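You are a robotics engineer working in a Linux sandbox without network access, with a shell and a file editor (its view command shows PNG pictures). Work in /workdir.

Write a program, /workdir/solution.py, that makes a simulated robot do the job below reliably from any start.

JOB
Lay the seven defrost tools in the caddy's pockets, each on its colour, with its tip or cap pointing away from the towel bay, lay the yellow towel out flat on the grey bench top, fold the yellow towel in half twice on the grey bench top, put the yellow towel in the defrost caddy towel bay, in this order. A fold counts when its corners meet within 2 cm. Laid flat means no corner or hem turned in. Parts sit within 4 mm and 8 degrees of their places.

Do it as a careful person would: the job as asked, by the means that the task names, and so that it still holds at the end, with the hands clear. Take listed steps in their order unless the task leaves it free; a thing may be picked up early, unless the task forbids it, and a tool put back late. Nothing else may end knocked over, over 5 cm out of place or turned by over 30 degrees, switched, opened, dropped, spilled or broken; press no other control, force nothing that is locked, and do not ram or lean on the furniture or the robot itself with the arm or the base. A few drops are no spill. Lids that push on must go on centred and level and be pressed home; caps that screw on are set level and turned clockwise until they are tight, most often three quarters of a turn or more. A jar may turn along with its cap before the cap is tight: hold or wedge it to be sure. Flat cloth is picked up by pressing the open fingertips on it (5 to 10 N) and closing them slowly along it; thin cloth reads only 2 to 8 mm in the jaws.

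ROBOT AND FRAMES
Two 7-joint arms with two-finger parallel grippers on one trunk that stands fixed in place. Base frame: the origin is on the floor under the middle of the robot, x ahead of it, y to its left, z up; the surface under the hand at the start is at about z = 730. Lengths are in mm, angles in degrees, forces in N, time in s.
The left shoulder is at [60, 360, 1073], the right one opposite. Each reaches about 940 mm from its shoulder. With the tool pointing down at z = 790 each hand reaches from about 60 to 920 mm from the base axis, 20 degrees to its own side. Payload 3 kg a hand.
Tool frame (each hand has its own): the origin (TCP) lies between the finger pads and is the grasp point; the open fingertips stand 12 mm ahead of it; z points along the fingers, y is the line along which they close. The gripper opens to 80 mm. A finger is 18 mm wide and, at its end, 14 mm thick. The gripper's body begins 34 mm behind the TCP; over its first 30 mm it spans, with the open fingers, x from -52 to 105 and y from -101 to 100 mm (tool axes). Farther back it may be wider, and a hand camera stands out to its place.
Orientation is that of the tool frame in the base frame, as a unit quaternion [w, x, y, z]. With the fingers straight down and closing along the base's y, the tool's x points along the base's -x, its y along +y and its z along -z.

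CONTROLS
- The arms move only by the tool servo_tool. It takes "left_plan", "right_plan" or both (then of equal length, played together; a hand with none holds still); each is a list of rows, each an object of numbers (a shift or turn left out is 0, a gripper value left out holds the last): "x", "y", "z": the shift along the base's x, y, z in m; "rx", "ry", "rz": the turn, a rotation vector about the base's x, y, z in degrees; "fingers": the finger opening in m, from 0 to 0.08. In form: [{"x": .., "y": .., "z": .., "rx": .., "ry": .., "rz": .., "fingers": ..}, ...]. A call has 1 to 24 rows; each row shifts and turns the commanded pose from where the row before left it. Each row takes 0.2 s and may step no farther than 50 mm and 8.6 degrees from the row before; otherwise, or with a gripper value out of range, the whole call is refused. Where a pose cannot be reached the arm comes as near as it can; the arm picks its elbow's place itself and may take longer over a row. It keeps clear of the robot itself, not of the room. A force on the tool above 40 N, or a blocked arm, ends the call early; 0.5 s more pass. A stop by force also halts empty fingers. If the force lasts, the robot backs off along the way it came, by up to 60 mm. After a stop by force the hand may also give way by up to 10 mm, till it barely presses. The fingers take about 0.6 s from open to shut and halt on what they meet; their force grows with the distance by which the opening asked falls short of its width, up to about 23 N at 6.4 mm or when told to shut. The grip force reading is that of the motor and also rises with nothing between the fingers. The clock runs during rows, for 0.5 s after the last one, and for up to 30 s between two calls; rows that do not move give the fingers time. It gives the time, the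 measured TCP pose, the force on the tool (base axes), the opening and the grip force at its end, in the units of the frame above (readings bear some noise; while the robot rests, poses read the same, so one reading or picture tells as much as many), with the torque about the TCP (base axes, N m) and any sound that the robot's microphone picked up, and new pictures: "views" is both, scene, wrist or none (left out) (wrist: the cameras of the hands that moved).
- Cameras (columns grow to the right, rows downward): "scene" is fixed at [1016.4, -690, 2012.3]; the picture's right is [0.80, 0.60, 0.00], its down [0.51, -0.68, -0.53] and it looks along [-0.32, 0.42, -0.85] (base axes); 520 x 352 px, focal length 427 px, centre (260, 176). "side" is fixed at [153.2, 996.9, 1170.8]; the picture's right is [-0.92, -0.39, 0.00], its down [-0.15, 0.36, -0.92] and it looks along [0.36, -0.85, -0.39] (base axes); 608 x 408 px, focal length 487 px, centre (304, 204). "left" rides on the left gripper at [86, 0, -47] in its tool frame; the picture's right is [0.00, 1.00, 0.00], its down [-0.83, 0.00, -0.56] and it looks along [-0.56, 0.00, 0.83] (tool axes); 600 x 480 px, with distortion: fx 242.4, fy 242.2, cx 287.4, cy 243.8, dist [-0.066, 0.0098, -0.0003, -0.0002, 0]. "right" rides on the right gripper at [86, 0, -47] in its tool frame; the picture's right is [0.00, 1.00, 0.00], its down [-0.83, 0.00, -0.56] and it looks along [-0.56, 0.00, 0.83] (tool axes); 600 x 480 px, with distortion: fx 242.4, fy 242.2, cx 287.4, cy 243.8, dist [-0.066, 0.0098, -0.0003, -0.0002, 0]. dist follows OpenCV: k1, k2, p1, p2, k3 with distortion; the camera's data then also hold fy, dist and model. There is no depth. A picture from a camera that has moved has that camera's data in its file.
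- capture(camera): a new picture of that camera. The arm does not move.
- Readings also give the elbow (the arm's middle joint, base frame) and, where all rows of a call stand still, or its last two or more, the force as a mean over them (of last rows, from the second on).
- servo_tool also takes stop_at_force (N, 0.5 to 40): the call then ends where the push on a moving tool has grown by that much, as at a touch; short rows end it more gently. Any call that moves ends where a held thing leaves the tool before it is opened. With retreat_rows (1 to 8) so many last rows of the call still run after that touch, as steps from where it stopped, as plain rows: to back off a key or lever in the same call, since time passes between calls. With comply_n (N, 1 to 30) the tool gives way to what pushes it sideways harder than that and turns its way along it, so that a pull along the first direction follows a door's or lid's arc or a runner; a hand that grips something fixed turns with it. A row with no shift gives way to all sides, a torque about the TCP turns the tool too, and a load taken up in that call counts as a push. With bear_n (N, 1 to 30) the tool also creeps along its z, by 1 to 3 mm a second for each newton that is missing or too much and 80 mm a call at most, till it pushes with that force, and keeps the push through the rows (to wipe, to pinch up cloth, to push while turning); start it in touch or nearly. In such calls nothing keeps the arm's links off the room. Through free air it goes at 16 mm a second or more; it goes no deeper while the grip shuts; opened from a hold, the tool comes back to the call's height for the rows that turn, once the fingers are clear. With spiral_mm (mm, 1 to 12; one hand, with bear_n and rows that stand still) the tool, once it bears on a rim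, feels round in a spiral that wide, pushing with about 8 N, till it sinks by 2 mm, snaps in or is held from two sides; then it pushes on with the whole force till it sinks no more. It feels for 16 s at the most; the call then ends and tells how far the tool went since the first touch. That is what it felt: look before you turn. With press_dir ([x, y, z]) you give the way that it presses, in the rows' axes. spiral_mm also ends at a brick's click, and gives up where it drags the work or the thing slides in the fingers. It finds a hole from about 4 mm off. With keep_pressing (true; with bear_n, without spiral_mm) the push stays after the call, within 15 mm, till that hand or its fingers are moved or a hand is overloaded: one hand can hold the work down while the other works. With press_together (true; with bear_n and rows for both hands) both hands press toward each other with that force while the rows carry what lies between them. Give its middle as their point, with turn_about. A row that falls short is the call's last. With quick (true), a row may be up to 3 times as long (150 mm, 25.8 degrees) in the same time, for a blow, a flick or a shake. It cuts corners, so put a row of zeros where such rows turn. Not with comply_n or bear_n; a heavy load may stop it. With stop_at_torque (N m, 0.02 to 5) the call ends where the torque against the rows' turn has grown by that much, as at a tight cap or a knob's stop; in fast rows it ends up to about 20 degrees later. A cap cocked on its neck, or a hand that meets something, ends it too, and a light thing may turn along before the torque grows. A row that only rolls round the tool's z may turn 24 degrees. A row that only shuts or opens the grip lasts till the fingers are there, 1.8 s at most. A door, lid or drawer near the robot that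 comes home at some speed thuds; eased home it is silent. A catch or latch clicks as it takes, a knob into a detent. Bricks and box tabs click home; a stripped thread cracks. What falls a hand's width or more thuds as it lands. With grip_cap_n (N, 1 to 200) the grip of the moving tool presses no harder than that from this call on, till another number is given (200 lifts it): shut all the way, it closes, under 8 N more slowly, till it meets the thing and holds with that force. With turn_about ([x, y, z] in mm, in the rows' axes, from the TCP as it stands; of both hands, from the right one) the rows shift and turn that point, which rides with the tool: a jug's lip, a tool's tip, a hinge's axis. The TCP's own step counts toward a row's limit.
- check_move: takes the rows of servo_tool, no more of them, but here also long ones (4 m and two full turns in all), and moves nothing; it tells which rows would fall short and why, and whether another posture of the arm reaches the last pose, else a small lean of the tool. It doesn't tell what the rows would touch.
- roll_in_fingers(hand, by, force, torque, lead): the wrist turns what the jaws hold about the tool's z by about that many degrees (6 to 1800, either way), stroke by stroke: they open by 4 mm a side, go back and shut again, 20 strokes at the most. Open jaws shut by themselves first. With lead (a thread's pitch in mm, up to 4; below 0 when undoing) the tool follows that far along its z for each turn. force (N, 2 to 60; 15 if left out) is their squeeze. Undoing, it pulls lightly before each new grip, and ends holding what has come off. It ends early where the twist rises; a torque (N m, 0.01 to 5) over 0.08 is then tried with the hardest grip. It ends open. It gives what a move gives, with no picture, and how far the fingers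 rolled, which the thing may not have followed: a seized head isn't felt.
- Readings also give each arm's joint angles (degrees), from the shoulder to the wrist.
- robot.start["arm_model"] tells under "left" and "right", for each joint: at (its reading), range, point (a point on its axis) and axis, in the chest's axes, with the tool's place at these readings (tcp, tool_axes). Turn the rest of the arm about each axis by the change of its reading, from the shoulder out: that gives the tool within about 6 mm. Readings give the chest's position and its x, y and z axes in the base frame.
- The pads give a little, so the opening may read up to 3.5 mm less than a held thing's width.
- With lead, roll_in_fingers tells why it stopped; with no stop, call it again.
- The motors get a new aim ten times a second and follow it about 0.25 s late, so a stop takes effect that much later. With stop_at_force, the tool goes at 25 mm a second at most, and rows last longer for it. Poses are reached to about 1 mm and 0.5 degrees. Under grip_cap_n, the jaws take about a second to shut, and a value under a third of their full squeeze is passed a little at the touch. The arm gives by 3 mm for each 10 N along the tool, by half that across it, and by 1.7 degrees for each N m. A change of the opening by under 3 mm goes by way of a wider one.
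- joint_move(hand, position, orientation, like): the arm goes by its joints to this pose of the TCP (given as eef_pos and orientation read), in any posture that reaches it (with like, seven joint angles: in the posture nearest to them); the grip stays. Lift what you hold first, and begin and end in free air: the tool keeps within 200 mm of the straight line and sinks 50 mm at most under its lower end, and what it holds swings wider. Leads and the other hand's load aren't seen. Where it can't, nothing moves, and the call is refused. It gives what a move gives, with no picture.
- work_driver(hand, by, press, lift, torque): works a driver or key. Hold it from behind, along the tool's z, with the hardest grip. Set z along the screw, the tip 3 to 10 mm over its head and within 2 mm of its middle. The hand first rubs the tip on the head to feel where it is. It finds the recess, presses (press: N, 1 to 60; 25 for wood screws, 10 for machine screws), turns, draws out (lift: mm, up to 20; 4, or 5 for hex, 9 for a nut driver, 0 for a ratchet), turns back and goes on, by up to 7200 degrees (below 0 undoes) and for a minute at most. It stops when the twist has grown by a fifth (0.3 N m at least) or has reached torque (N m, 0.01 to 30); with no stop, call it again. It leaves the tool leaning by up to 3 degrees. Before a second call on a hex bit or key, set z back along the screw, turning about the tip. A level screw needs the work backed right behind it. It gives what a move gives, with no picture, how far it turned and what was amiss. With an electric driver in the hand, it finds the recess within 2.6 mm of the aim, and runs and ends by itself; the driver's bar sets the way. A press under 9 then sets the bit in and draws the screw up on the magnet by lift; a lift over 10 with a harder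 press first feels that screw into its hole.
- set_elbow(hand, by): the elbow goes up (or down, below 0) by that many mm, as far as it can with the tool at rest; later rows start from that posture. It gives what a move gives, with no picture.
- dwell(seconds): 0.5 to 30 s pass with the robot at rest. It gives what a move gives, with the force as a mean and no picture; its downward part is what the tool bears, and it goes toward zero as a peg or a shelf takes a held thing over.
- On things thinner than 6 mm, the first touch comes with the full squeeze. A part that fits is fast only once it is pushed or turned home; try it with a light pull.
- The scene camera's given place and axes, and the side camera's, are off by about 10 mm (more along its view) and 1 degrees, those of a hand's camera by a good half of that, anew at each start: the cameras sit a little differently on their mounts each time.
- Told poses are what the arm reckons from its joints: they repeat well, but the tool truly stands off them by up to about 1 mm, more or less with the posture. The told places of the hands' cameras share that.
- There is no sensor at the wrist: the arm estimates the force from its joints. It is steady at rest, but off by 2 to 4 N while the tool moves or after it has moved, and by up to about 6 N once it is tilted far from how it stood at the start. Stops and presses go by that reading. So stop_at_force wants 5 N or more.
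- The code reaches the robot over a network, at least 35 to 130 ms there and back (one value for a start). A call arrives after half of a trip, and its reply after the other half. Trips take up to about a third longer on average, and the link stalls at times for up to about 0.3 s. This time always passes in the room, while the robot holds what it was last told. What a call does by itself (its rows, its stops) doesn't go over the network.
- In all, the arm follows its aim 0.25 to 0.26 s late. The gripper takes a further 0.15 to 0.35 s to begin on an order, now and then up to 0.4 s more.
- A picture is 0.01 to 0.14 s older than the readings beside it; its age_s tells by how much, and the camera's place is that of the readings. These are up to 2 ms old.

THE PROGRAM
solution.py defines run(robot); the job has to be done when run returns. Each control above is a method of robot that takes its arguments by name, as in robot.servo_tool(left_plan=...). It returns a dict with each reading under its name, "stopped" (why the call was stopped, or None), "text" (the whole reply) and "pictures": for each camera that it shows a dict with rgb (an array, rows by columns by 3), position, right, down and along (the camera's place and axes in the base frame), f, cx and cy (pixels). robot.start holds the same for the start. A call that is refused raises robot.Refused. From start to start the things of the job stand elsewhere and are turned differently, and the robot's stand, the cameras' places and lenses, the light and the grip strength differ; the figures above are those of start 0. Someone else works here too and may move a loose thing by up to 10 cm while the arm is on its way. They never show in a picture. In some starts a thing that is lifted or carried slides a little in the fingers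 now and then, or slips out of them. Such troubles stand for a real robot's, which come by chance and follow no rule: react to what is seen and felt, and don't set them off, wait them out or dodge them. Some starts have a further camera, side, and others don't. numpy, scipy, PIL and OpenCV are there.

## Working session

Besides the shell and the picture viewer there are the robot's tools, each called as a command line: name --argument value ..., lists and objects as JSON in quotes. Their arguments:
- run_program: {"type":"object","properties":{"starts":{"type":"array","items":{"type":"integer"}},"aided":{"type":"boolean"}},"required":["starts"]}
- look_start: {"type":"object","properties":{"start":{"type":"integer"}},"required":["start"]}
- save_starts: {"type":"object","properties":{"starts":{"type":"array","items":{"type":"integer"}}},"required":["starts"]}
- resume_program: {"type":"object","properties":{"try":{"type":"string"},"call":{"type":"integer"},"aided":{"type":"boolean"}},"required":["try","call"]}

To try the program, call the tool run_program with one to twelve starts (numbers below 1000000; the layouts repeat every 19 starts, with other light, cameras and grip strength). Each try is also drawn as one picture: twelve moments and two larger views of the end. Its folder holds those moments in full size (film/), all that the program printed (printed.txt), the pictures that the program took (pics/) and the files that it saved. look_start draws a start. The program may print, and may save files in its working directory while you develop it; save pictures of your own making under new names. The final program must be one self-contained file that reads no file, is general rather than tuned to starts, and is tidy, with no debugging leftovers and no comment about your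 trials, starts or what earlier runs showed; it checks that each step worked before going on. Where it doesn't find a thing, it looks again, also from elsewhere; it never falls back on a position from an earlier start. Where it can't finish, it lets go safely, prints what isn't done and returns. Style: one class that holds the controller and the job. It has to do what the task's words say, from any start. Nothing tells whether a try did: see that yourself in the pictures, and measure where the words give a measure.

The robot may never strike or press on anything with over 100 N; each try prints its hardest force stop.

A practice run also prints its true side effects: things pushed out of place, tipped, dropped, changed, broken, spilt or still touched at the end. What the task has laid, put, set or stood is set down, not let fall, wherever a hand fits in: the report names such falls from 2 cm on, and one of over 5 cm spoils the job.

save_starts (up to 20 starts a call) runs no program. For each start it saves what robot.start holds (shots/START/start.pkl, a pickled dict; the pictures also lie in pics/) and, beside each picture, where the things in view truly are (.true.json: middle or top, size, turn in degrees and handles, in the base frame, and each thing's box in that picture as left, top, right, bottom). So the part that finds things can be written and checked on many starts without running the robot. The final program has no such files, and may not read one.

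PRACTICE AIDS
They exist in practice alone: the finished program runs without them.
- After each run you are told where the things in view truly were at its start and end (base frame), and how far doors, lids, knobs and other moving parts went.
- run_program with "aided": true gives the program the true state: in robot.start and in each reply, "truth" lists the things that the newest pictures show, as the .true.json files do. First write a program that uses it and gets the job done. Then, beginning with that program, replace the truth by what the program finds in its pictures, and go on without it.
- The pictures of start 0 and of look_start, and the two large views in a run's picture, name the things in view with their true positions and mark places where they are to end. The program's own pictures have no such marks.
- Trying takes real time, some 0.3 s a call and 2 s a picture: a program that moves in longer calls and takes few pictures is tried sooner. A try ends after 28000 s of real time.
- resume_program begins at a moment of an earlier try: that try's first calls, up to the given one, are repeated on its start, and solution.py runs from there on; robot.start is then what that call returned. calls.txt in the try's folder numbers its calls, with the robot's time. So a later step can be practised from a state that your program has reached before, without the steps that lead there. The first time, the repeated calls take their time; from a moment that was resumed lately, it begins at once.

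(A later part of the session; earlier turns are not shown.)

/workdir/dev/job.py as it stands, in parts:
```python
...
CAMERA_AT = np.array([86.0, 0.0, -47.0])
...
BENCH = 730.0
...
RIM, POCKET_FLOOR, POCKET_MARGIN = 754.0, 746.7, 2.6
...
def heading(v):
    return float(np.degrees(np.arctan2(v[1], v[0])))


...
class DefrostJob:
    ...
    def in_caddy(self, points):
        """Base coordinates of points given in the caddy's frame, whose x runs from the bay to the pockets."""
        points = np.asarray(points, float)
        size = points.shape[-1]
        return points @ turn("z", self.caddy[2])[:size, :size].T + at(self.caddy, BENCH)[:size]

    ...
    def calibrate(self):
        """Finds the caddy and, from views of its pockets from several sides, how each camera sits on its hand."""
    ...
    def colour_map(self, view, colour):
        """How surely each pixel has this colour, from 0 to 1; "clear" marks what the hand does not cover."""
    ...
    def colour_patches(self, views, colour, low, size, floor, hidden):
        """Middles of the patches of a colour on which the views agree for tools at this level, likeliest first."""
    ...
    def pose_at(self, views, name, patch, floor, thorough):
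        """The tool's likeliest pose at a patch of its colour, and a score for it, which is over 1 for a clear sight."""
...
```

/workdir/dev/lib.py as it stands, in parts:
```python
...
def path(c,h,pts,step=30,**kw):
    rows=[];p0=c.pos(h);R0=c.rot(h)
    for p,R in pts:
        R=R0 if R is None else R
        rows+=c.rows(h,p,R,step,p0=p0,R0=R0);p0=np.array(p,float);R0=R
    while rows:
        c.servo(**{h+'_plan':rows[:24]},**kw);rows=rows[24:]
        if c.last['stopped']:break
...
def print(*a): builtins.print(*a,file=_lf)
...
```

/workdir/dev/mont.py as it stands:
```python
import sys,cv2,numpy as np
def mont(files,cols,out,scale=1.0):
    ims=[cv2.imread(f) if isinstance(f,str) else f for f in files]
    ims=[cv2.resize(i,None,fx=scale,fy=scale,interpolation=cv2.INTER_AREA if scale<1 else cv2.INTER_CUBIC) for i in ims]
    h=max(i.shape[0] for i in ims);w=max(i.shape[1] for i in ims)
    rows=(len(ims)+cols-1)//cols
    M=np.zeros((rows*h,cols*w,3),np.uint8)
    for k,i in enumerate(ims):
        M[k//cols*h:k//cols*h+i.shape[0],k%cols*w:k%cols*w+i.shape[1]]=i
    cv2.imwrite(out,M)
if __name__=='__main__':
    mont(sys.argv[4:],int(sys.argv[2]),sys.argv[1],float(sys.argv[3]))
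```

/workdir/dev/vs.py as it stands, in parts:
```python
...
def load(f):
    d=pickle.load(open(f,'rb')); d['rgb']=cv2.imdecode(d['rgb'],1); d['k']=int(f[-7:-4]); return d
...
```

run_program --starts '[100,101,102,103,104,105,106,107,108,109,110,111]'

```text
start 100: the program ran to its end; ended at 1207 s after 587 calls; force stops 0; side effects: none; picture: runs/053_start100/film.png
truly, at the start (base frame, mm): frost scraper middle [600.0, 390.0, 748.0], turned -163.0 degrees; seal brush middle [340.0, 407.0, 750.0], turned -41.0 degrees; de-icer spray middle [425.0, 493.0, 748.0], turned 3.0 degrees; drain bung middle [658.0, 543.0, 741.0], turned 93.0 degrees; door wedge middle [497.0, 380.0, 750.0], turned -17.0 degrees; probe thermometer middle [676.0, 413.0, 748.0], turned 1.0 degrees; seal wax stick middle [542.0, 564.0, 740.0], turned -69.0 degrees; yellow towel middle [633.0, -341.0, 757.0], its own corners [[545.0, -287.0, 736.0], [641.0, -359.0, 733.0], [712.0, -449.0, 733.0], [561.0, -300.0, 748.0]], 21% lying open; grey bench top top [725.0, -275.0, 730.0], turned -90.0 degrees; defrost caddy towel bay top [463.0, 170.0, 734.0], turned -90.0 degrees; defrost caddy middle [535.0, 170.0, 742.0], turned -90.0 degrees; tool board middle [533.0, 411.0, 734.0], turned -89.0 degrees; leaflet middle [862.0, 194.0, 863.0], turned -96.0 degrees
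truly, at the end (base frame, mm): frost scraper middle [635.0, 277.0, 756.0], turned -90.0 degrees; seal brush middle [634.0, 231.0, 761.0], turned -89.0 degrees; de-icer spray middle [634.0, 186.0, 757.0], turned -90.0 degrees; drain bung middle [668.0, 142.0, 757.0], turned -89.0 degrees; door wedge middle [598.0, 142.0, 758.0], turned -90.0 degrees; probe thermometer middle [636.0, 98.0, 756.0], turned -89.0 degrees; seal wax stick middle [635.0, 56.0, 756.0], turned -88.0 degrees; yellow towel middle [455.0, 174.0, 748.0], its own corners [[526.0, 263.0, 756.0], [518.0, 263.0, 737.0], [520.0, 267.0, 742.0], [525.0, 270.0, 749.0]], 24% lying open; grey bench top top [725.0, -275.0, 730.0], turned -90.0 degrees; defrost caddy towel bay top [463.0, 170.0, 734.0], turned -90.0 degrees; tool board middle [533.0, 411.0, 734.0], turned -89.0 degrees; defrost caddy middle [535.0, 170.0, 742.0], turned -90.0 degrees
With the probe thermometer: it is not where it was seen.
With the towel: the corners lie 16 mm apart in the bay.
The tools and the towel are packed.

start 101: the program ran to its end; ended at 3992 s after 1599 calls; force stops 4, the hardest at 40 N; side effects: none; picture: runs/053_start101/film.png
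truly, at the start (base frame, mm): frost scraper middle [520.0, 448.0, 748.0], turned -2.0 degrees; seal brush middle [330.0, 485.0, 753.0], turned -178.0 degrees; de-icer spray middle [436.0, 515.0, 746.0], turned 144.0 degrees; drain bung middle [274.0, 360.0, 741.0], turned -22.0 degrees; door wedge middle [524.0, 320.0, 741.0], turned 142.0 degrees; probe thermometer middle [588.0, 493.0, 748.0], turned -155.0 degrees; seal wax stick middle [625.0, 380.0, 748.0], turned 49.0 degrees; yellow towel middle [569.0, -374.0, 757.0], its own corners [[483.0, -318.0, 737.0], [580.0, -388.0, 733.0], [644.0, -482.0, 733.0], [505.0, -344.0, 756.0]], 20% lying open; grey bench top top [675.0, -275.0, 730.0], turned -90.0 degrees; defrost caddy towel bay top [413.0, 170.0, 734.0], turned -90.0 degrees; defrost caddy middle [485.0, 170.0, 742.0], turned -90.0 degrees; leaflet middle [809.0, 227.0, 863.0], turned -87.0 degrees; tool board middle [485.0, 415.0, 734.0], turned -90.0 degrees
truly, at the end (base frame, mm): frost scraper middle [586.0, 277.0, 756.0], turned -90.0 degrees; seal brush middle [585.0, 230.0, 761.0], turned -90.0 degrees; de-icer spray middle [586.0, 187.0, 757.0], turned -91.0 degrees; drain bung middle [274.0, 360.0, 741.0], turned -22.0 degrees; door wedge middle [551.0, 141.0, 758.0], turned -90.0 degrees; probe thermometer middle [585.0, 97.0, 756.0], turned -90.0 degrees; seal wax stick middle [585.0, 54.0, 756.0], turned -90.0 degrees; yellow towel middle [414.0, 172.0, 749.0], its own corners [[483.0, 266.0, 747.0], [475.0, 267.0, 742.0], [482.0, 262.0, 737.0], [489.0, 254.0, 758.0]], 25% lying open; grey bench top top [675.0, -275.0, 730.0], turned -90.0 degrees; defrost caddy towel bay top [413.0, 170.0, 734.0], turned -90.0 degrees; tool board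 middle [485.0, 415.0, 734.0], turned -90.0 degrees; defrost caddy middle [485.0, 170.0, 742.0], turned -90.0 degrees
With the drain bung: the drain bung was not found.
With the drain bung: the drain bung was not found.
With the drain bung: the drain bung was not found.
With the drain bung: the drain bung was not found.
With the drain bung: the drain bung was not found.
With the drain bung: the drain bung was not found.
With the drain bung: the drain bung was not found.
With the drain bung: the drain bung was not found.
With the drain bung: the drain bung was not found.
With the drain bung: the drain bung was not found.
With the drain bung: the drain bung was not found.
With the drain bung: the drain bung was not found.
With the drain bung: the drain bung was not found.
With the drain bung: the drain bung was not found.
With the drain bung: the drain bung was not found.
With the drain bung: the drain bung was not found.
With the drain bung: the drain bung was not found.
With the drain bung: the drain bung was not found.
With the towel: the corners lie 18 mm apart in the bay.
With the towel: the corners do not meet after fold 1.
With the towel: the corners lie 19 mm apart in the bay.
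With the towel: the corners lie 16 mm apart in the bay.
Not done: the drain bung is not in its pocket.

start 102: the program ran to its end; ended at 922 s after 467 calls; force stops 0; side effects: none; picture: runs/053_start102/film.png
truly, at the start (base frame, mm): frost scraper middle [521.0, 335.0, 748.0], turned -177.0 degrees; seal brush middle [393.0, 513.0, 745.0], turned -85.0 degrees; de-icer spray middle [594.0, 539.0, 741.0], turned -47.0 degrees; drain bung middle [289.0, 369.0, 745.0], turned 106.0 degrees; door wedge middle [336.0, 295.0, 750.0], turned -117.0 degrees; probe thermometer middle [628.0, 365.0, 748.0], turned 0.0 degrees; seal wax stick middle [404.0, 361.0, 748.0], turned -105.0 degrees; yellow towel middle [686.0, -401.0, 758.0], its own corners [[587.0, -367.0, 736.0], [700.0, -411.0, 733.0], [789.0, -485.0, 733.0], [613.0, -383.0, 753.0]], 21% lying open; grey bench top top [675.0, -325.0, 730.0], turned -90.0 degrees; defrost caddy towel bay top [413.0, 120.0, 734.0], turned -90.0 degrees; defrost caddy middle [485.0, 120.0, 742.0], turned -90.0 degrees; tool board middle [485.0, 365.0, 734.0], turned -90.0 degrees; leaflet middle [833.0, 93.0, 863.0], turned -101.0 degrees
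truly, at the end (base frame, mm): frost scraper middle [584.0, 226.0, 756.0], turned -90.0 degrees; seal brush middle [585.0, 180.0, 761.0], turned -88.0 degrees; de-icer spray middle [584.0, 137.0, 757.0], turned -91.0 degrees; drain bung middle [618.0, 91.0, 757.0], turned -90.0 degrees; door wedge middle [548.0, 91.0, 758.0], turned -90.0 degrees; probe thermometer middle [585.0, 49.0, 756.0], turned -89.0 degrees; seal wax stick middle [585.0, 5.0, 756.0], turned -90.0 degrees; yellow towel middle [410.0, 121.0, 751.0], its own corners [[475.0, 226.0, 750.0], [463.0, 214.0, 743.0], [460.0, 210.0, 737.0], [476.0, 209.0, 756.0]], 24% lying open; grey bench top top [675.0, -325.0, 730.0], turned -90.0 degrees; defrost caddy towel bay top [413.0, 120.0, 734.0], turned -90.0 degrees; tool board middle [485.0, 365.0, 734.0], turned -90.0 degrees
With the door wedge: it is not where it was seen.
With the door wedge: it was not gripped squarely.
With the towel: the corners do not meet after fold 2.
The tools and the towel are packed.

start 103: the program ran to its end; ended at 882 s after 448 calls; force stops 3, the hardest at 40 N; side effects: none; picture: runs/053_start103/film.png
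truly, at the start (base frame, mm): frost scraper middle [565.0, 415.0, 748.0], turned 0.0 degrees; seal brush middle [386.0, 506.0, 751.0], turned -13.0 degrees; de-icer spray middle [500.0, 432.0, 749.0], turned -163.0 degrees; drain bung middle [595.0, 590.0, 741.0], turned 27.0 degrees; door wedge middle [624.0, 343.0, 750.0], turned -123.0 degrees; probe thermometer middle [678.0, 415.0, 748.0], turned 0.0 degrees; seal wax stick middle [626.0, 479.0, 748.0], turned -17.0 degrees; yellow towel middle [657.0, -306.0, 758.0], its own corners [[586.0, -230.0, 735.0], [666.0, -329.0, 733.0], [730.0, -408.0, 733.0], [592.0, -263.0, 756.0]], 20% lying open; grey bench top top [725.0, -275.0, 730.0], turned -90.0 degrees; defrost caddy towel bay top [463.0, 170.0, 734.0], turned -90.0 degrees; defrost caddy middle [535.0, 170.0, 742.0], turned -90.0 degrees; tool board middle [535.0, 415.0, 734.0], turned -90.0 degrees; leaflet middle [868.0, 207.0, 863.0], turned -98.0 degrees
truly, at the end (base frame, mm): frost scraper middle [636.0, 278.0, 756.0], turned -90.0 degrees; seal brush middle [636.0, 229.0, 761.0], turned -90.0 degrees; de-icer spray middle [634.0, 185.0, 757.0], turned -90.0 degrees; drain bung middle [669.0, 141.0, 757.0], turned -90.0 degrees; door wedge middle [598.0, 142.0, 758.0], turned -90.0 degrees; probe thermometer middle [635.0, 100.0, 756.0], turned -89.0 degrees; seal wax stick middle [634.0, 54.0, 756.0], turned -90.0 degrees; yellow towel middle [460.0, 173.0, 750.0], its own corners [[512.0, 263.0, 739.0], [528.0, 259.0, 758.0], [521.0, 272.0, 751.0], [513.0, 266.0, 745.0]], 24% lying open; grey bench top top [725.0, -275.0, 730.0], turned -90.0 degrees; defrost caddy towel bay top [463.0, 169.0, 734.0], turned -90.0 degrees; tool board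 middle [535.0, 415.0, 734.0], turned -90.0 degrees; defrost caddy middle [535.0, 170.0, 742.0], turned -90.0 degrees
While laying the towel out: the heap could not be pinched.
While laying the towel out: stopped in row 8 (right hand): the held thing left the tool; the commanded pose is now the measured one.
The tools and the towel are packed.

start 104: the program ran to its end; ended at 597 s after 354 calls; force stops 2, the hardest at 40 N; side effects: none; picture: runs/053_start104/film.png
truly, at the start (base frame, mm): frost scraper middle [613.0, 470.0, 748.0], turned -3.0 degrees; seal brush middle [581.0, 626.0, 745.0], turned 118.0 degrees; de-icer spray middle [445.0, 479.0, 749.0], turned -35.0 degrees; drain bung middle [443.0, 604.0, 741.0], turned 157.0 degrees; door wedge middle [679.0, 448.0, 750.0], turned -138.0 degrees; probe thermometer middle [742.0, 433.0, 748.0], turned 169.0 degrees; seal wax stick middle [701.0, 593.0, 740.0], turned -108.0 degrees; yellow towel middle [805.0, -319.0, 758.0], its own corners [[748.0, -232.0, 736.0], [810.0, -345.0, 733.0], [862.0, -434.0, 733.0], [748.0, -268.0, 758.0]], 19% lying open; grey bench top top [775.0, -225.0, 730.0], turned -90.0 degrees; defrost caddy towel bay top [513.0, 220.0, 734.0], turned -90.0 degrees; defrost caddy middle [585.0, 220.0, 742.0], turned -90.0 degrees; tool board middle [583.0, 472.0, 734.0], turned -93.0 degrees; leaflet middle [940.0, 255.0, 863.0], turned -76.0 degrees
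truly, at the end (base frame, mm): frost scraper middle [685.0, 326.0, 756.0], turned -90.0 degrees; seal brush middle [685.0, 280.0, 761.0], turned -90.0 degrees; de-icer spray middle [685.0, 237.0, 757.0], turned -90.0 degrees; drain bung middle [718.0, 191.0, 757.0], turned -90.0 degrees; door wedge middle [649.0, 193.0, 758.0], turned -90.0 degrees; probe thermometer middle [687.0, 150.0, 756.0], turned -90.0 degrees; seal wax stick middle [684.0, 105.0, 756.0], turned -90.0 degrees; yellow towel middle [510.0, 222.0, 750.0], its own corners [[575.0, 320.0, 749.0], [565.0, 320.0, 743.0], [569.0, 309.0, 737.0], [577.0, 309.0, 758.0]], 24% lying open; grey bench top top [775.0, -225.0, 730.0], turned -90.0 degrees; defrost caddy towel bay top [513.0, 221.0, 734.0], turned -90.0 degrees; tool board middle [583.0, 472.0, 734.0], turned -93.0 degrees; defrost caddy middle [585.0, 221.0, 742.0], turned -90.0 degrees
The tools and the towel are packed.

start 105: the program ran to its end; ended at 710 s after 378 calls; force stops 0; side effects: none; picture: runs/053_start105/film.png
truly, at the start (base frame, mm): frost scraper middle [615.0, 465.0, 748.0], turned 0.0 degrees; seal brush middle [415.0, 431.0, 753.0], turned -100.0 degrees; de-icer spray middle [392.0, 539.0, 741.0], turned 1.0 degrees; drain bung middle [736.0, 508.0, 749.0], turned -57.0 degrees; door wedge middle [675.0, 420.0, 750.0], turned 0.0 degrees; probe thermometer middle [623.0, 636.0, 740.0], turned -71.0 degrees; seal wax stick middle [558.0, 476.0, 748.0], turned -14.0 degrees; yellow towel middle [723.0, -322.0, 758.0], its own corners [[658.0, -241.0, 736.0], [730.0, -347.0, 733.0], [787.0, -434.0, 733.0], [662.0, -278.0, 759.0]], 20% lying open; grey bench top top [775.0, -225.0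, 730.0], turned -90.0 degrees; defrost caddy towel bay top [513.0, 220.0, 734.0], turned -90.0 degrees; defrost caddy middle [585.0, 220.0, 742.0], turned -90.0 degrees; tool board middle [585.0, 465.0, 734.0], turned -90.0 degrees; leaflet middle [924.0, 163.0, 863.0], turned -89.0 degrees
truly, at the end (base frame, mm): frost scraper middle [684.0, 329.0, 756.0], turned -90.0 degrees; seal brush middle [684.0, 280.0, 761.0], turned -89.0 degrees; de-icer spray middle [683.0, 236.0, 757.0], turned -90.0 degrees; drain bung middle [718.0, 192.0, 757.0], turned -90.0 degrees; door wedge middle [649.0, 193.0, 758.0], turned -90.0 degrees; probe thermometer middle [685.0, 151.0, 756.0], turned -90.0 degrees; seal wax stick middle [684.0, 106.0, 756.0], turned -90.0 degrees; yellow towel middle [512.0, 221.0, 751.0], its own corners [[569.0, 311.0, 737.0], [577.0, 311.0, 757.0], [573.0, 322.0, 748.0], [565.0, 317.0, 743.0]], 24% lying open; grey bench top top [775.0, -225.0, 730.0], turned -90.0 degrees; defrost caddy towel bay top [513.0, 221.0, 734.0], turned -90.0 degrees; tool board middle [585.0, 465.0, 734.0], turned -90.0 degrees; defrost caddy middle [585.0, 221.0, 742.0], turned -90.0 degrees
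While laying the towel out: the towel could not be pinched.
The tools and the towel are packed.

start 106: the program ran to its end; ended at 2787 s after 1124 calls; force stops 2, the hardest at 40 N; side effects: none; picture: runs/053_start106/film.png
truly, at the start (base frame, mm): frost scraper middle [665.0, 415.0, 748.0], turned 0.0 degrees; seal brush middle [447.0, 418.0, 750.0], turned 37.0 degrees; de-icer spray middle [580.0, 412.0, 749.0], turned -31.0 degrees; drain bung middle [702.0, 589.0, 741.0], turned 153.0 degrees; door wedge middle [728.0, 397.0, 750.0], turned -6.0 degrees; probe thermometer middle [782.0, 509.0, 746.0], turned -19.0 degrees; seal wax stick middle [527.0, 509.0, 743.0], turned -96.0 degrees; yellow towel middle [753.0, -400.0, 757.0], its own corners [[673.0, -333.0, 736.0], [757.0, -418.0, 733.0], [820.0, -514.0, 733.0], [695.0, -365.0, 763.0]], 21% lying open; grey bench top top [825.0, -275.0, 730.0], turned -90.0 degrees; defrost caddy towel bay top [563.0, 170.0, 734.0], turned -90.0 degrees; tool board middle [635.0, 415.0, 734.0], turned -90.0 degrees; defrost caddy middle [635.0, 170.0, 742.0], turned -90.0 degrees; leaflet middle [984.0, 182.0, 863.0], turned -99.0 degrees
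truly, at the end (base frame, mm): frost scraper middle [735.0, 278.0, 756.0], turned -91.0 degrees; seal brush middle [736.0, 230.0, 761.0], turned -91.0 degrees; de-icer spray middle [734.0, 187.0, 757.0], turned -90.0 degrees; drain bung middle [766.0, 140.0, 757.0], turned 85.0 degrees; door wedge middle [698.0, 140.0, 758.0], turned -89.0 degrees; probe thermometer middle [735.0, 100.0, 756.0], turned -90.0 degrees; seal wax stick middle [735.0, 56.0, 756.0], turned -89.0 degrees; yellow towel middle [563.0, 170.0, 748.0], its own corners [[637.0, 256.0, 737.0], [638.0, 255.0, 757.0], [637.0, 264.0, 746.0], [630.0, 263.0, 742.0]], 26% lying open; grey bench top top [825.0, -275.0, 730.0], turned -90.0 degrees; defrost caddy towel bay top [563.0, 170.0, 734.0], turned -90.0 degrees; tool board middle [635.0, 415.0, 734.0], turned -90.0 degrees
With the drain bung: it slipped from the fingers.
With the drain bung: stopped in row 3 (left hand): the held thing left the tool; the commanded pose is now the measured one.
With the drain bung: it is not where it was seen.
With the drain bung: the drain bung was not found.
With the drain bung: the drain bung was not found.
With the drain bung: the drain bung was not found.
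With the drain bung: the drain bung was not found.
With the drain bung: the drain bung was not found.
With the seal wax stick: it is not where it was seen.
With the drain bung: the drain bung was not found.
With the drain bung: the drain bung was not found.
With the drain bung: the drain bung was not found.
With the drain bung: the drain bung was not found.
With the drain bung: the drain bung was not found.
With the drain bung: the drain bung was not found.
With the drain bung: the drain bung was not found.
With the drain bung: the drain bung was not found.
With the drain bung: the drain bung was not found.
With the drain bung: the drain bung was not found.
While laying the towel out: the towel slipped from the fingers.
With the towel: the right hand did not get to its place.
Not done: the drain bung is not in its pocket.

start 107: the program ran to its end; ended at 832 s after 430 calls; force stops 0; side effects: none; picture: runs/053_start107/film.png
truly, at the start (base frame, mm): frost scraper middle [515.0, 365.0, 748.0], turned 0.0 degrees; seal brush middle [305.0, 377.0, 752.0], turned -54.0 degrees; de-icer spray middle [398.0, 365.0, 749.0], turned 0.0 degrees; drain bung middle [624.0, 488.0, 741.0], turned -102.0 degrees; door wedge middle [463.0, 488.0, 742.0], turned -19.0 degrees; probe thermometer middle [628.0, 365.0, 748.0], turned 0.0 degrees; seal wax stick middle [564.0, 315.0, 748.0], turned -4.0 degrees; yellow towel middle [619.0, -425.0, 756.0], its own corners [[542.0, -353.0, 736.0], [623.0, -442.0, 733.0], [680.0, -541.0, 733.0], [560.0, -383.0, 758.0]], 21% lying open; grey bench top top [675.0, -325.0, 730.0], turned -90.0 degrees; defrost caddy towel bay top [413.0, 120.0, 734.0], turned -90.0 degrees; defrost caddy middle [485.0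, 120.0, 742.0], turned -90.0 degrees; tool board middle [485.0, 365.0, 734.0], turned -90.0 degrees; leaflet middle [826.0, 127.0, 863.0], turned -82.0 degrees
truly, at the end (base frame, mm): frost scraper middle [586.0, 227.0, 756.0], turned -90.0 degrees; seal brush middle [585.0, 181.0, 761.0], turned -89.0 degrees; de-icer spray middle [584.0, 136.0, 757.0], turned -90.0 degrees; drain bung middle [616.0, 92.0, 757.0], turned -89.0 degrees; door wedge middle [550.0, 91.0, 758.0], turned -89.0 degrees; probe thermometer middle [586.0, 51.0, 756.0], turned -90.0 degrees; seal wax stick middle [584.0, 7.0, 756.0], turned -89.0 degrees; yellow towel middle [411.0, 121.0, 750.0], its own corners [[477.0, 211.0, 756.0], [475.0, 208.0, 737.0], [475.0, 217.0, 742.0], [479.0, 221.0, 748.0]], 24% lying open; grey bench top top [675.0, -325.0, 730.0], turned -90.0 degrees; defrost caddy towel bay top [413.0, 121.0, 734.0], turned -90.0 degrees; tool board middle [485.0, 365.0, 734.0], turned -90.0 degrees
With the towel: the corners do not meet after fold 1.
The tools and the towel are packed.

start 108: the program ran to its end; ended at 1411 s after 715 calls; force stops 2, the hardest at 40 N; side effects: none; picture: runs/053_start108/film.png
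truly, at the start (base frame, mm): frost scraper middle [614.0, 372.0, 748.0], turned 3.0 degrees; seal brush middle [446.0, 364.0, 753.0], turned 3.0 degrees; de-icer spray middle [485.0, 379.0, 749.0], turned 3.0 degrees; drain bung middle [536.0, 503.0, 741.0], turned -150.0 degrees; door wedge middle [467.0, 521.0, 742.0], turned -139.0 degrees; probe thermometer middle [752.0, 446.0, 748.0], turned -95.0 degrees; seal wax stick middle [646.0, 523.0, 740.0], turned 171.0 degrees; yellow towel middle [733.0, -473.0, 756.0], its own corners [[653.0, -403.0, 736.0], [737.0, -491.0, 733.0], [797.0, -589.0, 733.0], [674.0, -435.0, 761.0]], 22% lying open; grey bench top top [775.0, -325.0, 730.0], turned -90.0 degrees; defrost caddy towel bay top [513.0, 120.0, 734.0], turned -90.0 degrees; defrost caddy middle [585.0, 120.0, 742.0], turned -90.0 degrees; tool board middle [585.0, 371.0, 734.0], turned -87.0 degrees; leaflet middle [922.0, 129.0, 863.0], turned -104.0 degrees
truly, at the end (base frame, mm): frost scraper middle [684.0, 227.0, 756.0], turned -89.0 degrees; seal brush middle [684.0, 181.0, 761.0], turned -90.0 degrees; de-icer spray middle [685.0, 137.0, 757.0], turned -89.0 degrees; drain bung middle [719.0, 92.0, 757.0], turned -90.0 degrees; door wedge middle [649.0, 92.0, 758.0], turned -90.0 degrees; probe thermometer middle [685.0, 51.0, 756.0], turned -89.0 degrees; seal wax stick middle [684.0, 5.0, 756.0], turned -91.0 degrees; yellow towel middle [519.0, 120.0, 749.0], its own corners [[581.0, 215.0, 743.0], [587.0, 218.0, 753.0], [590.0, 208.0, 757.0], [576.0, 210.0, 737.0]], 25% lying open; grey bench top top [775.0, -325.0, 730.0], turned -90.0 degrees; defrost caddy towel bay top [513.0, 120.0, 734.0], turned -90.0 degrees; tool board middle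 [585.0, 371.0, 734.0], turned -87.0 degrees
With the seal brush: stopped in row 3 (left hand): the held thing left the tool; the commanded pose is now the measured one.
With the seal brush: it is not where it was seen.
With the de-icer spray: stopped in row 8 (left hand): the held thing left the tool; the commanded pose is now the measured one.
With the towel: the corners lie 30 mm apart in the bay.
The tools and the towel are packed.

start 109: the program ran to its end; ended at 4334 s after 1968 calls; force stops 4, the hardest at 40 N; side effects: none; picture: runs/053_start109/film.png
truly, at the start (base frame, mm): frost scraper middle [592.0, 561.0, 740.0], turned 80.0 degrees; seal brush middle [323.0, 454.0, 739.0], turned -9.0 degrees; de-icer spray middle [425.0, 446.0, 749.0], turned 6.0 degrees; drain bung middle [594.0, 480.0, 749.0], turned 92.0 degrees; door wedge middle [518.0, 450.0, 750.0], turned 103.0 degrees; probe thermometer middle [678.0, 415.0, 748.0], turned 0.0 degrees; seal wax stick middle [522.0, 344.0, 748.0], turned 111.0 degrees; yellow towel middle [626.0, -360.0, 759.0], its own corners [[562.0, -278.0, 736.0], [634.0, -383.0, 733.0], [691.0, -468.0, 733.0], [564.0, -316.0, 760.0]], 19% lying open; grey bench top top [725.0, -275.0, 730.0], turned -90.0 degrees; defrost caddy towel bay top [463.0, 170.0, 734.0], turned -90.0 degrees; defrost caddy middle [535.0, 170.0, 742.0], turned -90.0 degrees; tool board middle [535.0, 415.0, 734.0], turned -90.0 degrees; leaflet middle [864.0, 146.0, 863.0], turned -102.0 degrees
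truly, at the end (base frame, mm): frost scraper middle [634.0, 279.0, 756.0], turned -92.0 degrees; seal brush middle [635.0, 230.0, 761.0], turned -90.0 degrees; de-icer spray middle [634.0, 187.0, 757.0], turned -89.0 degrees; drain bung middle [669.0, 141.0, 757.0], turned -90.0 degrees; door wedge middle [598.0, 141.0, 758.0], turned -89.0 degrees; probe thermometer middle [636.0, 101.0, 756.0], turned -90.0 degrees; seal wax stick middle [635.0, 56.0, 756.0], turned -90.0 degrees; yellow towel middle [464.0, 173.0, 748.0], its own corners [[530.0, 271.0, 749.0], [528.0, 266.0, 743.0], [536.0, 263.0, 737.0], [536.0, 257.0, 762.0]], 26% lying open; grey bench top top [725.0, -275.0, 730.0], turned -90.0 degrees; defrost caddy towel bay top [463.0, 170.0, 734.0], turned -90.0 degrees; tool board middle [535.0, 415.0, 734.0], turned -90.0 degrees; defrost caddy middle [535.0, 170.0, 742.0], turned -90.0 degrees
With the towel: the corners lie 21 mm apart in the bay.
With the towel: the corners do not meet after fold 1.
With the towel: the left hand did not get to its place.
With the towel: the corners lie 17 mm apart in the bay.
With the towel: the corners lie 25 mm apart in the bay.
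With the towel: the left hand did not get to its place.
With the towel: the left hand did not get to its place.
Not done: the frost scraper is not in its pocket.

start 110: the program ran to its end; ended at 2105 s after 970 calls; force stops 4, the hardest at 40 N; side effects: none; picture: runs/053_start110/film.png
truly, at the start (base frame, mm): frost scraper middle [665.0, 415.0, 748.0], turned -4.0 degrees; seal brush middle [496.0, 427.0, 753.0], turned -4.0 degrees; de-icer spray middle [450.0, 423.0, 745.0], turned 173.0 degrees; drain bung middle [599.0, 434.0, 749.0], turned -13.0 degrees; door wedge middle [721.0, 366.0, 750.0], turned -4.0 degrees; probe thermometer middle [661.0, 585.0, 740.0], turned 119.0 degrees; seal wax stick middle [793.0, 517.0, 744.0], turned 177.0 degrees; yellow towel middle [785.0, -393.0, 758.0], its own corners [[714.0, -317.0, 736.0], [793.0, -416.0, 733.0], [859.0, -498.0, 733.0], [722.0, -353.0, 762.0]], 19% lying open; grey bench top top [825.0, -275.0, 730.0], turned -90.0 degrees; defrost caddy towel bay top [563.0, 170.0, 734.0], turned -90.0 degrees; defrost caddy middle [635.0, 170.0, 742.0], turned -90.0 degrees; tool board middle [635.0, 417.0, 734.0], turned -94.0 degrees
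truly, at the end (base frame, mm): frost scraper middle [734.0, 277.0, 756.0], turned -91.0 degrees; seal brush middle [734.0, 230.0, 761.0], turned -89.0 degrees; de-icer spray middle [735.0, 185.0, 757.0], turned -90.0 degrees; drain bung middle [768.0, 141.0, 757.0], turned -90.0 degrees; door wedge middle [700.0, 141.0, 758.0], turned -90.0 degrees; probe thermometer middle [736.0, 100.0, 756.0], turned -90.0 degrees; seal wax stick middle [734.0, 54.0, 756.0], turned -90.0 degrees; yellow towel middle [562.0, 173.0, 749.0], its own corners [[627.0, 262.0, 755.0], [619.0, 267.0, 737.0], [617.0, 277.0, 741.0], [622.0, 273.0, 748.0]], 24% lying open; grey bench top top [825.0, -275.0, 730.0], turned -90.0 degrees; defrost caddy towel bay top [563.0, 170.0, 734.0], turned -90.0 degrees; tool board middle [635.0, 417.0, 734.0], turned -94.0 degrees
With the seal wax stick: it is not where it was seen.
With the towel: the corners lie 22 mm apart in the bay.
With the towel: the corners lie 17 mm apart in the bay.
With the towel: the corners lie 18 mm apart in the bay.
While laying the towel out: stopped in row 5 (right hand): the held thing left the tool; the commanded pose is now the measured one.
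The tools and the towel are packed.

start 111: the program ran to its end; ended at 1294 s after 644 calls; force stops 1, the hardest at 40 N; side effects: none; picture: runs/053_start111/film.png
truly, at the start (base frame, mm): frost scraper middle [721.0, 576.0, 740.0], turned 61.0 degrees; seal brush middle [593.0, 383.0, 753.0], turned -1.0 degrees; de-icer spray middle [446.0, 385.0, 749.0], turned -31.0 degrees; drain bung middle [670.0, 385.0, 749.0], turned 129.0 degrees; door wedge middle [507.0, 520.0, 745.0], turned 44.0 degrees; probe thermometer middle [678.0, 463.0, 748.0], turned 96.0 degrees; seal wax stick middle [553.0, 415.0, 748.0], turned 0.0 degrees; yellow towel middle [706.0, -321.0, 756.0], its own corners [[613.0, -275.0, 735.0], [716.0, -337.0, 733.0], [795.0, -418.0, 733.0], [633.0, -299.0, 755.0]], 21% lying open; grey bench top top [775.0, -275.0, 730.0], turned -90.0 degrees; defrost caddy towel bay top [513.0, 170.0, 734.0], turned -90.0 degrees; defrost caddy middle [585.0, 170.0, 742.0], turned -90.0 degrees; tool board middle [585.0, 415.0, 734.0], turned -90.0 degrees; leaflet middle [908.0, 236.0, 863.0], turned -95.0 degrees
truly, at the end (base frame, mm): frost scraper middle [686.0, 278.0, 756.0], turned -90.0 degrees; seal brush middle [684.0, 231.0, 761.0], turned -90.0 degrees; de-icer spray middle [684.0, 187.0, 757.0], turned -90.0 degrees; drain bung middle [718.0, 142.0, 757.0], turned -90.0 degrees; door wedge middle [650.0, 143.0, 758.0], turned -90.0 degrees; probe thermometer middle [686.0, 101.0, 756.0], turned -90.0 degrees; seal wax stick middle [685.0, 56.0, 756.0], turned -90.0 degrees; yellow towel middle [517.0, 171.0, 749.0], its own corners [[571.0, 270.0, 742.0], [576.0, 273.0, 753.0], [580.0, 259.0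, 758.0], [572.0, 263.0, 737.0]], 24% lying open; grey bench top top [775.0, -275.0, 730.0], turned -90.0 degrees; defrost caddy towel bay top [513.0, 170.0, 734.0], turned -90.0 degrees; tool board middle [585.0, 415.0, 734.0], turned -90.0 degrees
With the towel: the corners lie 17 mm apart in the bay.
The tools and the towel are packed.
```

```bash
cd /workdir; cp solution.py dev/solution_053.py; ls runs/053_start101 runs/053_start101/pics | head -30; ls runs/053_start101/pics | wc -l; head -c 1500 runs/053_start101/calls.txt; cat runs/053_start101/pics/$(ls runs/053_start101/pics | grep json | sed -n 20p); for r in runs/053_*; do echo $r $(stat -c %y $r/printed.txt | cut -c12-19) $(wc -l < $r/calls.txt) $(ls $r/pics | grep -c png); done
```

```text
runs/053_start101:
calls.txt
film
film.png
pics
printed.txt
solution.py

runs/053_start101/pics:
000_left.json
000_left.png
000_right.json
000_right.png
000_scene.json
000_scene.png
000_side.json
000_side.png
003_left.json
003_left.png
006_left.json
006_left.png
008_left.json
008_left.png
010_left.json
010_left.png
013_left.json
013_left.png
015_left.json
015_left.png
018_left.json
784
1 2.8 s servo_tool
2 4.2 s servo_tool
3 4.4 s capture
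4 6.6 s servo_tool
5 6.8 s capture
6 8.2 s servo_tool
7 8.4 s capture
8 10.6 s servo_tool
9 10.7 s capture
10 13.4 s servo_tool
11 13.5 s capture
12 18.2 s servo_tool
13 18.3 s capture
14 21.4 s servo_tool
15 21.5 s capture
16 26.0 s servo_tool
17 30.4 s servo_tool
18 30.5 s capture
19 33.0 s servo_tool
20 33.1 s capture
21 35.4 s servo_tool
22 35.5 s capture
23 38.1 s servo_tool
24 38.3 s capture
25 41.8 s servo_tool
26 46.1 s servo_tool
27 46.2 s capture
28 47.9 s servo_tool
29 48.0 s capture
30 49.9 s servo_tool
31 50.0 s capture
32 51.7 s servo_tool
33 51.8 s capture
34 75.5 s servo_tool
35 75.6 s capture
36 77.7 s servo_tool
37 77.8 s capture
38 83.1 s servo_tool
39 83.2 s capture
40 85.2 s servo_tool
41 87.3 s servo_tool
42 89.1 s servo_tool
43 90.1 s servo_tool
44 94.6 s servo_tool
45 94.7 s capture
46 95.8 s servo_tool
47 97.1 s servo_tool
48 98.5 s servo_tool
49 100.1 s servo_tool
50 101.5 s servo_tool
51 104.4 s servo_tool
52 104.6 s capture
53 106.7 s servo_tool
54 106.8 s capture
55 111.0 s servo_tool
56 111.2 s capture
57 112.7 s servo_tool
58 114.8 s servo_tool
59 116.5 s servo_tool
60 117.6 s servo_tool
61 120.8 s servo_tool
62 120.9 s capture
63 122.0 s servo_tool
64 123.3 s servo_tool
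65 124.7 s servo_tool
66 126.0 s servo_tool
67 127.4 s servo_tool
68 130.1 s servo_tool
69 130.2 s capture
70 132.3 s servo_tool
71 132.4 s capture
72 135.6 s servo_tool
73 135.8 s capture
74 137.3 s servo_tool
75 139.3 s ser{"position": [408.7, 578.4, 906.9], "right": [-0.5328, 0.8462, -0.0063], "down": [0.8198, 0.518, 0.2441], "along": [0.2098, 0.1249, -0.9697], "f": 242.4, "cx": 287.4, "cy": 243.8, "fy": 242.2, "dist": [-0.066, 0.0098, -0.0003, -0.0002, 0], "model": "radial", "age_s": 0.039}runs/053_start100 03:13:21 587 94
runs/053_start101 04:45:21 1599 392
runs/053_start102 03:00:13 467 92
runs/053_start103 03:02:48 448 79
runs/053_start104 02:48:13 354 81
runs/053_start105 02:55:01 378 73
runs/053_start106 03:51:58 1124 330
runs/053_start107 02:59:05 430 78
runs/053_start108 03:18:13 715 113
runs/053_start109 05:21:48 1968 212
runs/053_start110 03:49:27 970 133
runs/053_start111 03:16:01 644 98
```

```bash
cd /workdir; cat > dev/pm.py <<'E'
import sys,glob,cv2,json,numpy as np
sys.path.insert(0,'/workdir/dev')
from mont import mont
def pics(s): return [f for f in sorted(glob.glob('/workdir/runs/%s/pics/*.png'%s),key=lambda f:int(f.split('/')[-1].split('_')[0])) if '/000_' not in f]
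def num(f): return int(f.split('/')[-1].split('_')[0])
if __name__=='__main__':
    ims=[]
    for a in sys.argv[3:]:
        s,lo,hi,*st=a.split(':')
        for f in [f for f in pics(s) if int(lo)<=num(f)<=int(hi)][::int(st[0]) if st else 1]:
            im=cv2.imread(f); cv2.putText(im,'%s:%d'%(s[-3:],num(f)),(5,30),0,1,(0,255,255),2); ims.append(im)
    mont(ims,int(sys.argv[1]),'/workdir/dev/m1.png',float(sys.argv[2]))
E
python3 dev/pm.py 4 0.7 053_start101:26:37; cp dev/m1.png dev/m2.png; python3 - <<'E'
import sys; sys.path.insert(0,'/workdir/dev')
from pm import *
print([num(f) for f in pics('053_start106')][:110]); print([num(f) for f in pics('053_start109')][40:])
E
python3 dev/pm.py 8 0.36 053_start109:260:1970:3
```

```text
[3, 6, 8, 10, 13, 15, 18, 22, 24, 26, 29, 33, 35, 37, 40, 43, 45, 48, 55, 64, 66, 69, 77, 79, 81, 84, 91, 95, 98, 101, 103, 106, 108, 112, 116, 118, 121, 123, 125, 127, 130, 132, 135, 137, 140, 142, 144, 146, 149, 151, 153, 155, 158, 160, 162, 164, 167, 169, 171, 173, 176, 178, 180, 182, 185, 187, 189, 191, 193, 195, 198, 200, 202, 204, 207, 209, 211, 213, 216, 218, 220, 222, 225, 227, 229, 231, 235, 237, 239, 241, 244, 246, 248, 250, 253, 255, 257, 259, 262, 264, 266, 268, 270, 273, 275, 281, 288, 290, 292, 294]
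[172, 185, 187, 189, 196, 204, 206, 208, 210, 212, 237, 239, 241, 248, 255, 257, 259, 261, 264, 280, 298, 317, 329, 346, 358, 359, 365, 375, 380, 399, 402, 408, 425, 429, 444, 459, 474, 489, 506, 517, 535, 545, 546, 553, 560, 563, 580, 595, 613, 629, 648, 659, 678, 689, 706, 725, 738, 755, 772, 783, 784, 790, 799, 804, 828, 831, 846, 860, 876, 891, 905, 919, 937, 951, 968, 979, 996, 1008, 1009, 1015, 1024, 1029, 1048, 1050, 1057, 1070, 1073, 1089, 1103, 1118, 1133, 1149, 1169, 1184, 1200, 1214, 1231, 1248, 1259, 1260, 1267, 1276, 1283, 1302, 1305, 1311, 1326, 1329, 1345, 1363, 1374, 1390, 1402, 1403, 1409, 1418, 1423, 1445, 1448, 1466, 1483, 1498, 1511, 1525, 1540, 1562, 1578, 1595, 1608, 1623, 1634, 1635, 1641, 1650, 1655, 1677, 1681, 1695, 1709, 1723, 1737, 1751, 1768, 1782, 1796, 1809, 1823, 1838, 1853, 1868, 1888, 1905, 1917, 1934, 1946, 1963, 1980, 1992, 1993, 2000, 2009, 2016, 2038, 2041, 2045, 2047, 2049, 2051]
```

View /workdir/dev/m2.png

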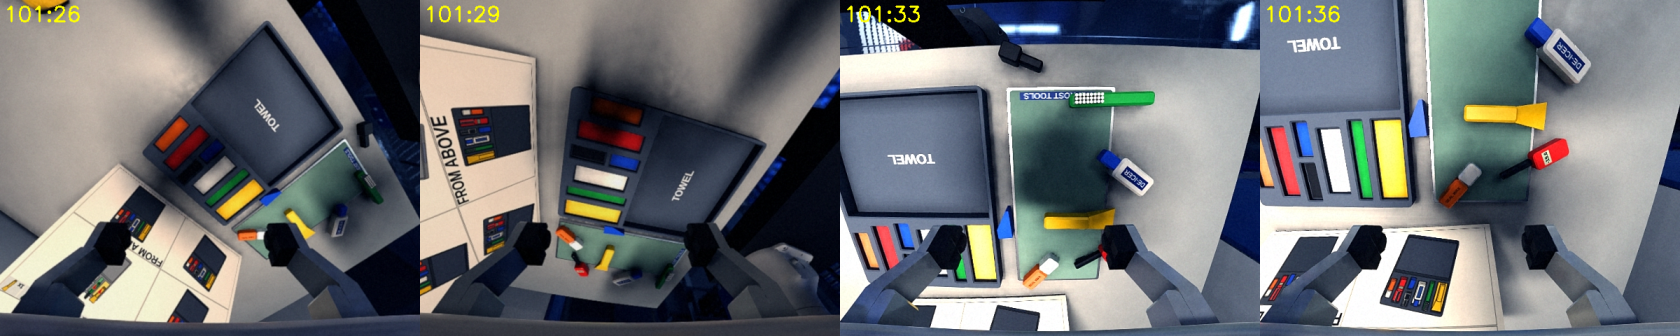

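```bash
cd /workdir; cat > dev/rp.py <<'E'
import sys,json,cv2,pickle,os,numpy as np
sys.path.insert(0,'/workdir/dev')
from job import *
from pm import pics,num
from mont import mont
np.set_printoptions(precision=1,suppress=True,linewidth=200)
class R: start={}
CT=np.array([[0,1,0],[-0.827,0,-0.562],[-0.562,0,0.827]]).T
def view(f,opening=80.):
    d=json.load(open(f[:-3]+'json')); ax=Rotation.from_matrix(np.array([d['right'],d['down'],d['along']]).T).as_matrix(); tool=Rotation.from_matrix(ax@CT.T).as_matrix(); p=np.array(d['position'])
    return dict(hand=f.split('_')[-1][:-4],rgb=cv2.imread(f)[:,:,::-1].copy(),place=p,axes=ax,focal=np.array([d['f'],d['fy']]),centre=np.array([d['cx'],d['cy']]),dist=np.array(d['dist'],float),tcp=p-tool@CAMERA_AT,tool=tool,opening=opening,k=num(f))
def setup(s):
    j=DefrostJob(R); P=pics(s); c='/workdir/runs/%s/cal.pkl'%s
    if os.path.exists(c): j.caddy,j.mount=pickle.load(open(c,'rb'))
    else:
        V=[view(f) for f in P[:11]]; j.look=lambda *a,**k:V.pop(0); j.park=lambda h:None; j.calibrate(); pickle.dump((j.caddy,j.mount),open(c,'wb'))
    return j,{num(f):f for f in P}
E
cat > dev/t39.py <<'E'
from rp import *
j,P=setup('053_start101'); print(j.caddy); K=sorted(P); print(K[11:40])
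V=[view(P[k]) for k in K[11:15]]; low=j.in_caddy((0.,290.))-(290.,260.)
for fl in (BENCH,RIM+4): print(j.colour_patches(V,'black',low,(600.,520.),fl,[]))
for th in (False,True): p,s=j.pose_at(V,'drain bung',np.array([274.,360.]),BENCH,th); print(p and (p[0],heading(p[1][:,0])),s)
ims=[]
for v in V: ims+=[v['rgb'][:,:,::-1].copy(),np.dstack([j.colour_map(v,'black')*255]*3).astype(np.uint8)]
j,P=setup('053_start106')
for k in (101,103,106,108,112,116,118,121): im=cv2.imread(P[k]); cv2.putText(im,str(k),(5,30),0,1,(0,255,255),2); ims.append(im)
mont(ims,4,'/workdir/dev/m2.png',0.65)
E
cd dev; python3 t39.py; python3 pm.py 6 0.42 053_start109:640:700 053_start109:1590:1682 053_start109:2030:2060 053_start106:800:900
```

```text
[485.2 169.7  -0.1]
[33, 36, 38, 40, 43, 45, 48, 56, 64, 67, 69, 77, 85, 87, 90, 103, 105, 107, 114, 122, 124, 127, 133, 141, 143, 146, 152, 160, 162]
[array([250.1, 330.9]), array([599.6, 462.7]), array([736.7, 290.7]), array([745.3, 441.7]), array([454.4, 499.3]), array([323.6, 264.7]), array([594.9, 409.8]), array([500.5, 470. ]), array([687.1, 384.8]), array([505.6, 213.7]), array([552.6, 497.7]), array([588.9, 215. ])]
[array([720.9, 305.9]), array([266.7, 349.3]), array([351.6, 293.7]), array([735.8, 445. ]), array([584.6, 315.7]), array([491. , 241.7]), array([453.6, 338.7]), array([468.6, 503.7]), array([482.6, 314.7]), array([391.6, 333.7]), array([581. , 458.9]), array([623.6, 337.7]), array([480.6, 484.7])]
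(array([273. , 359.3, 730.3]), 67.4427016050241) 1.4179487
(array([273. , 359.2, 730.2]), 67.47260057882667) 1.4050679
```

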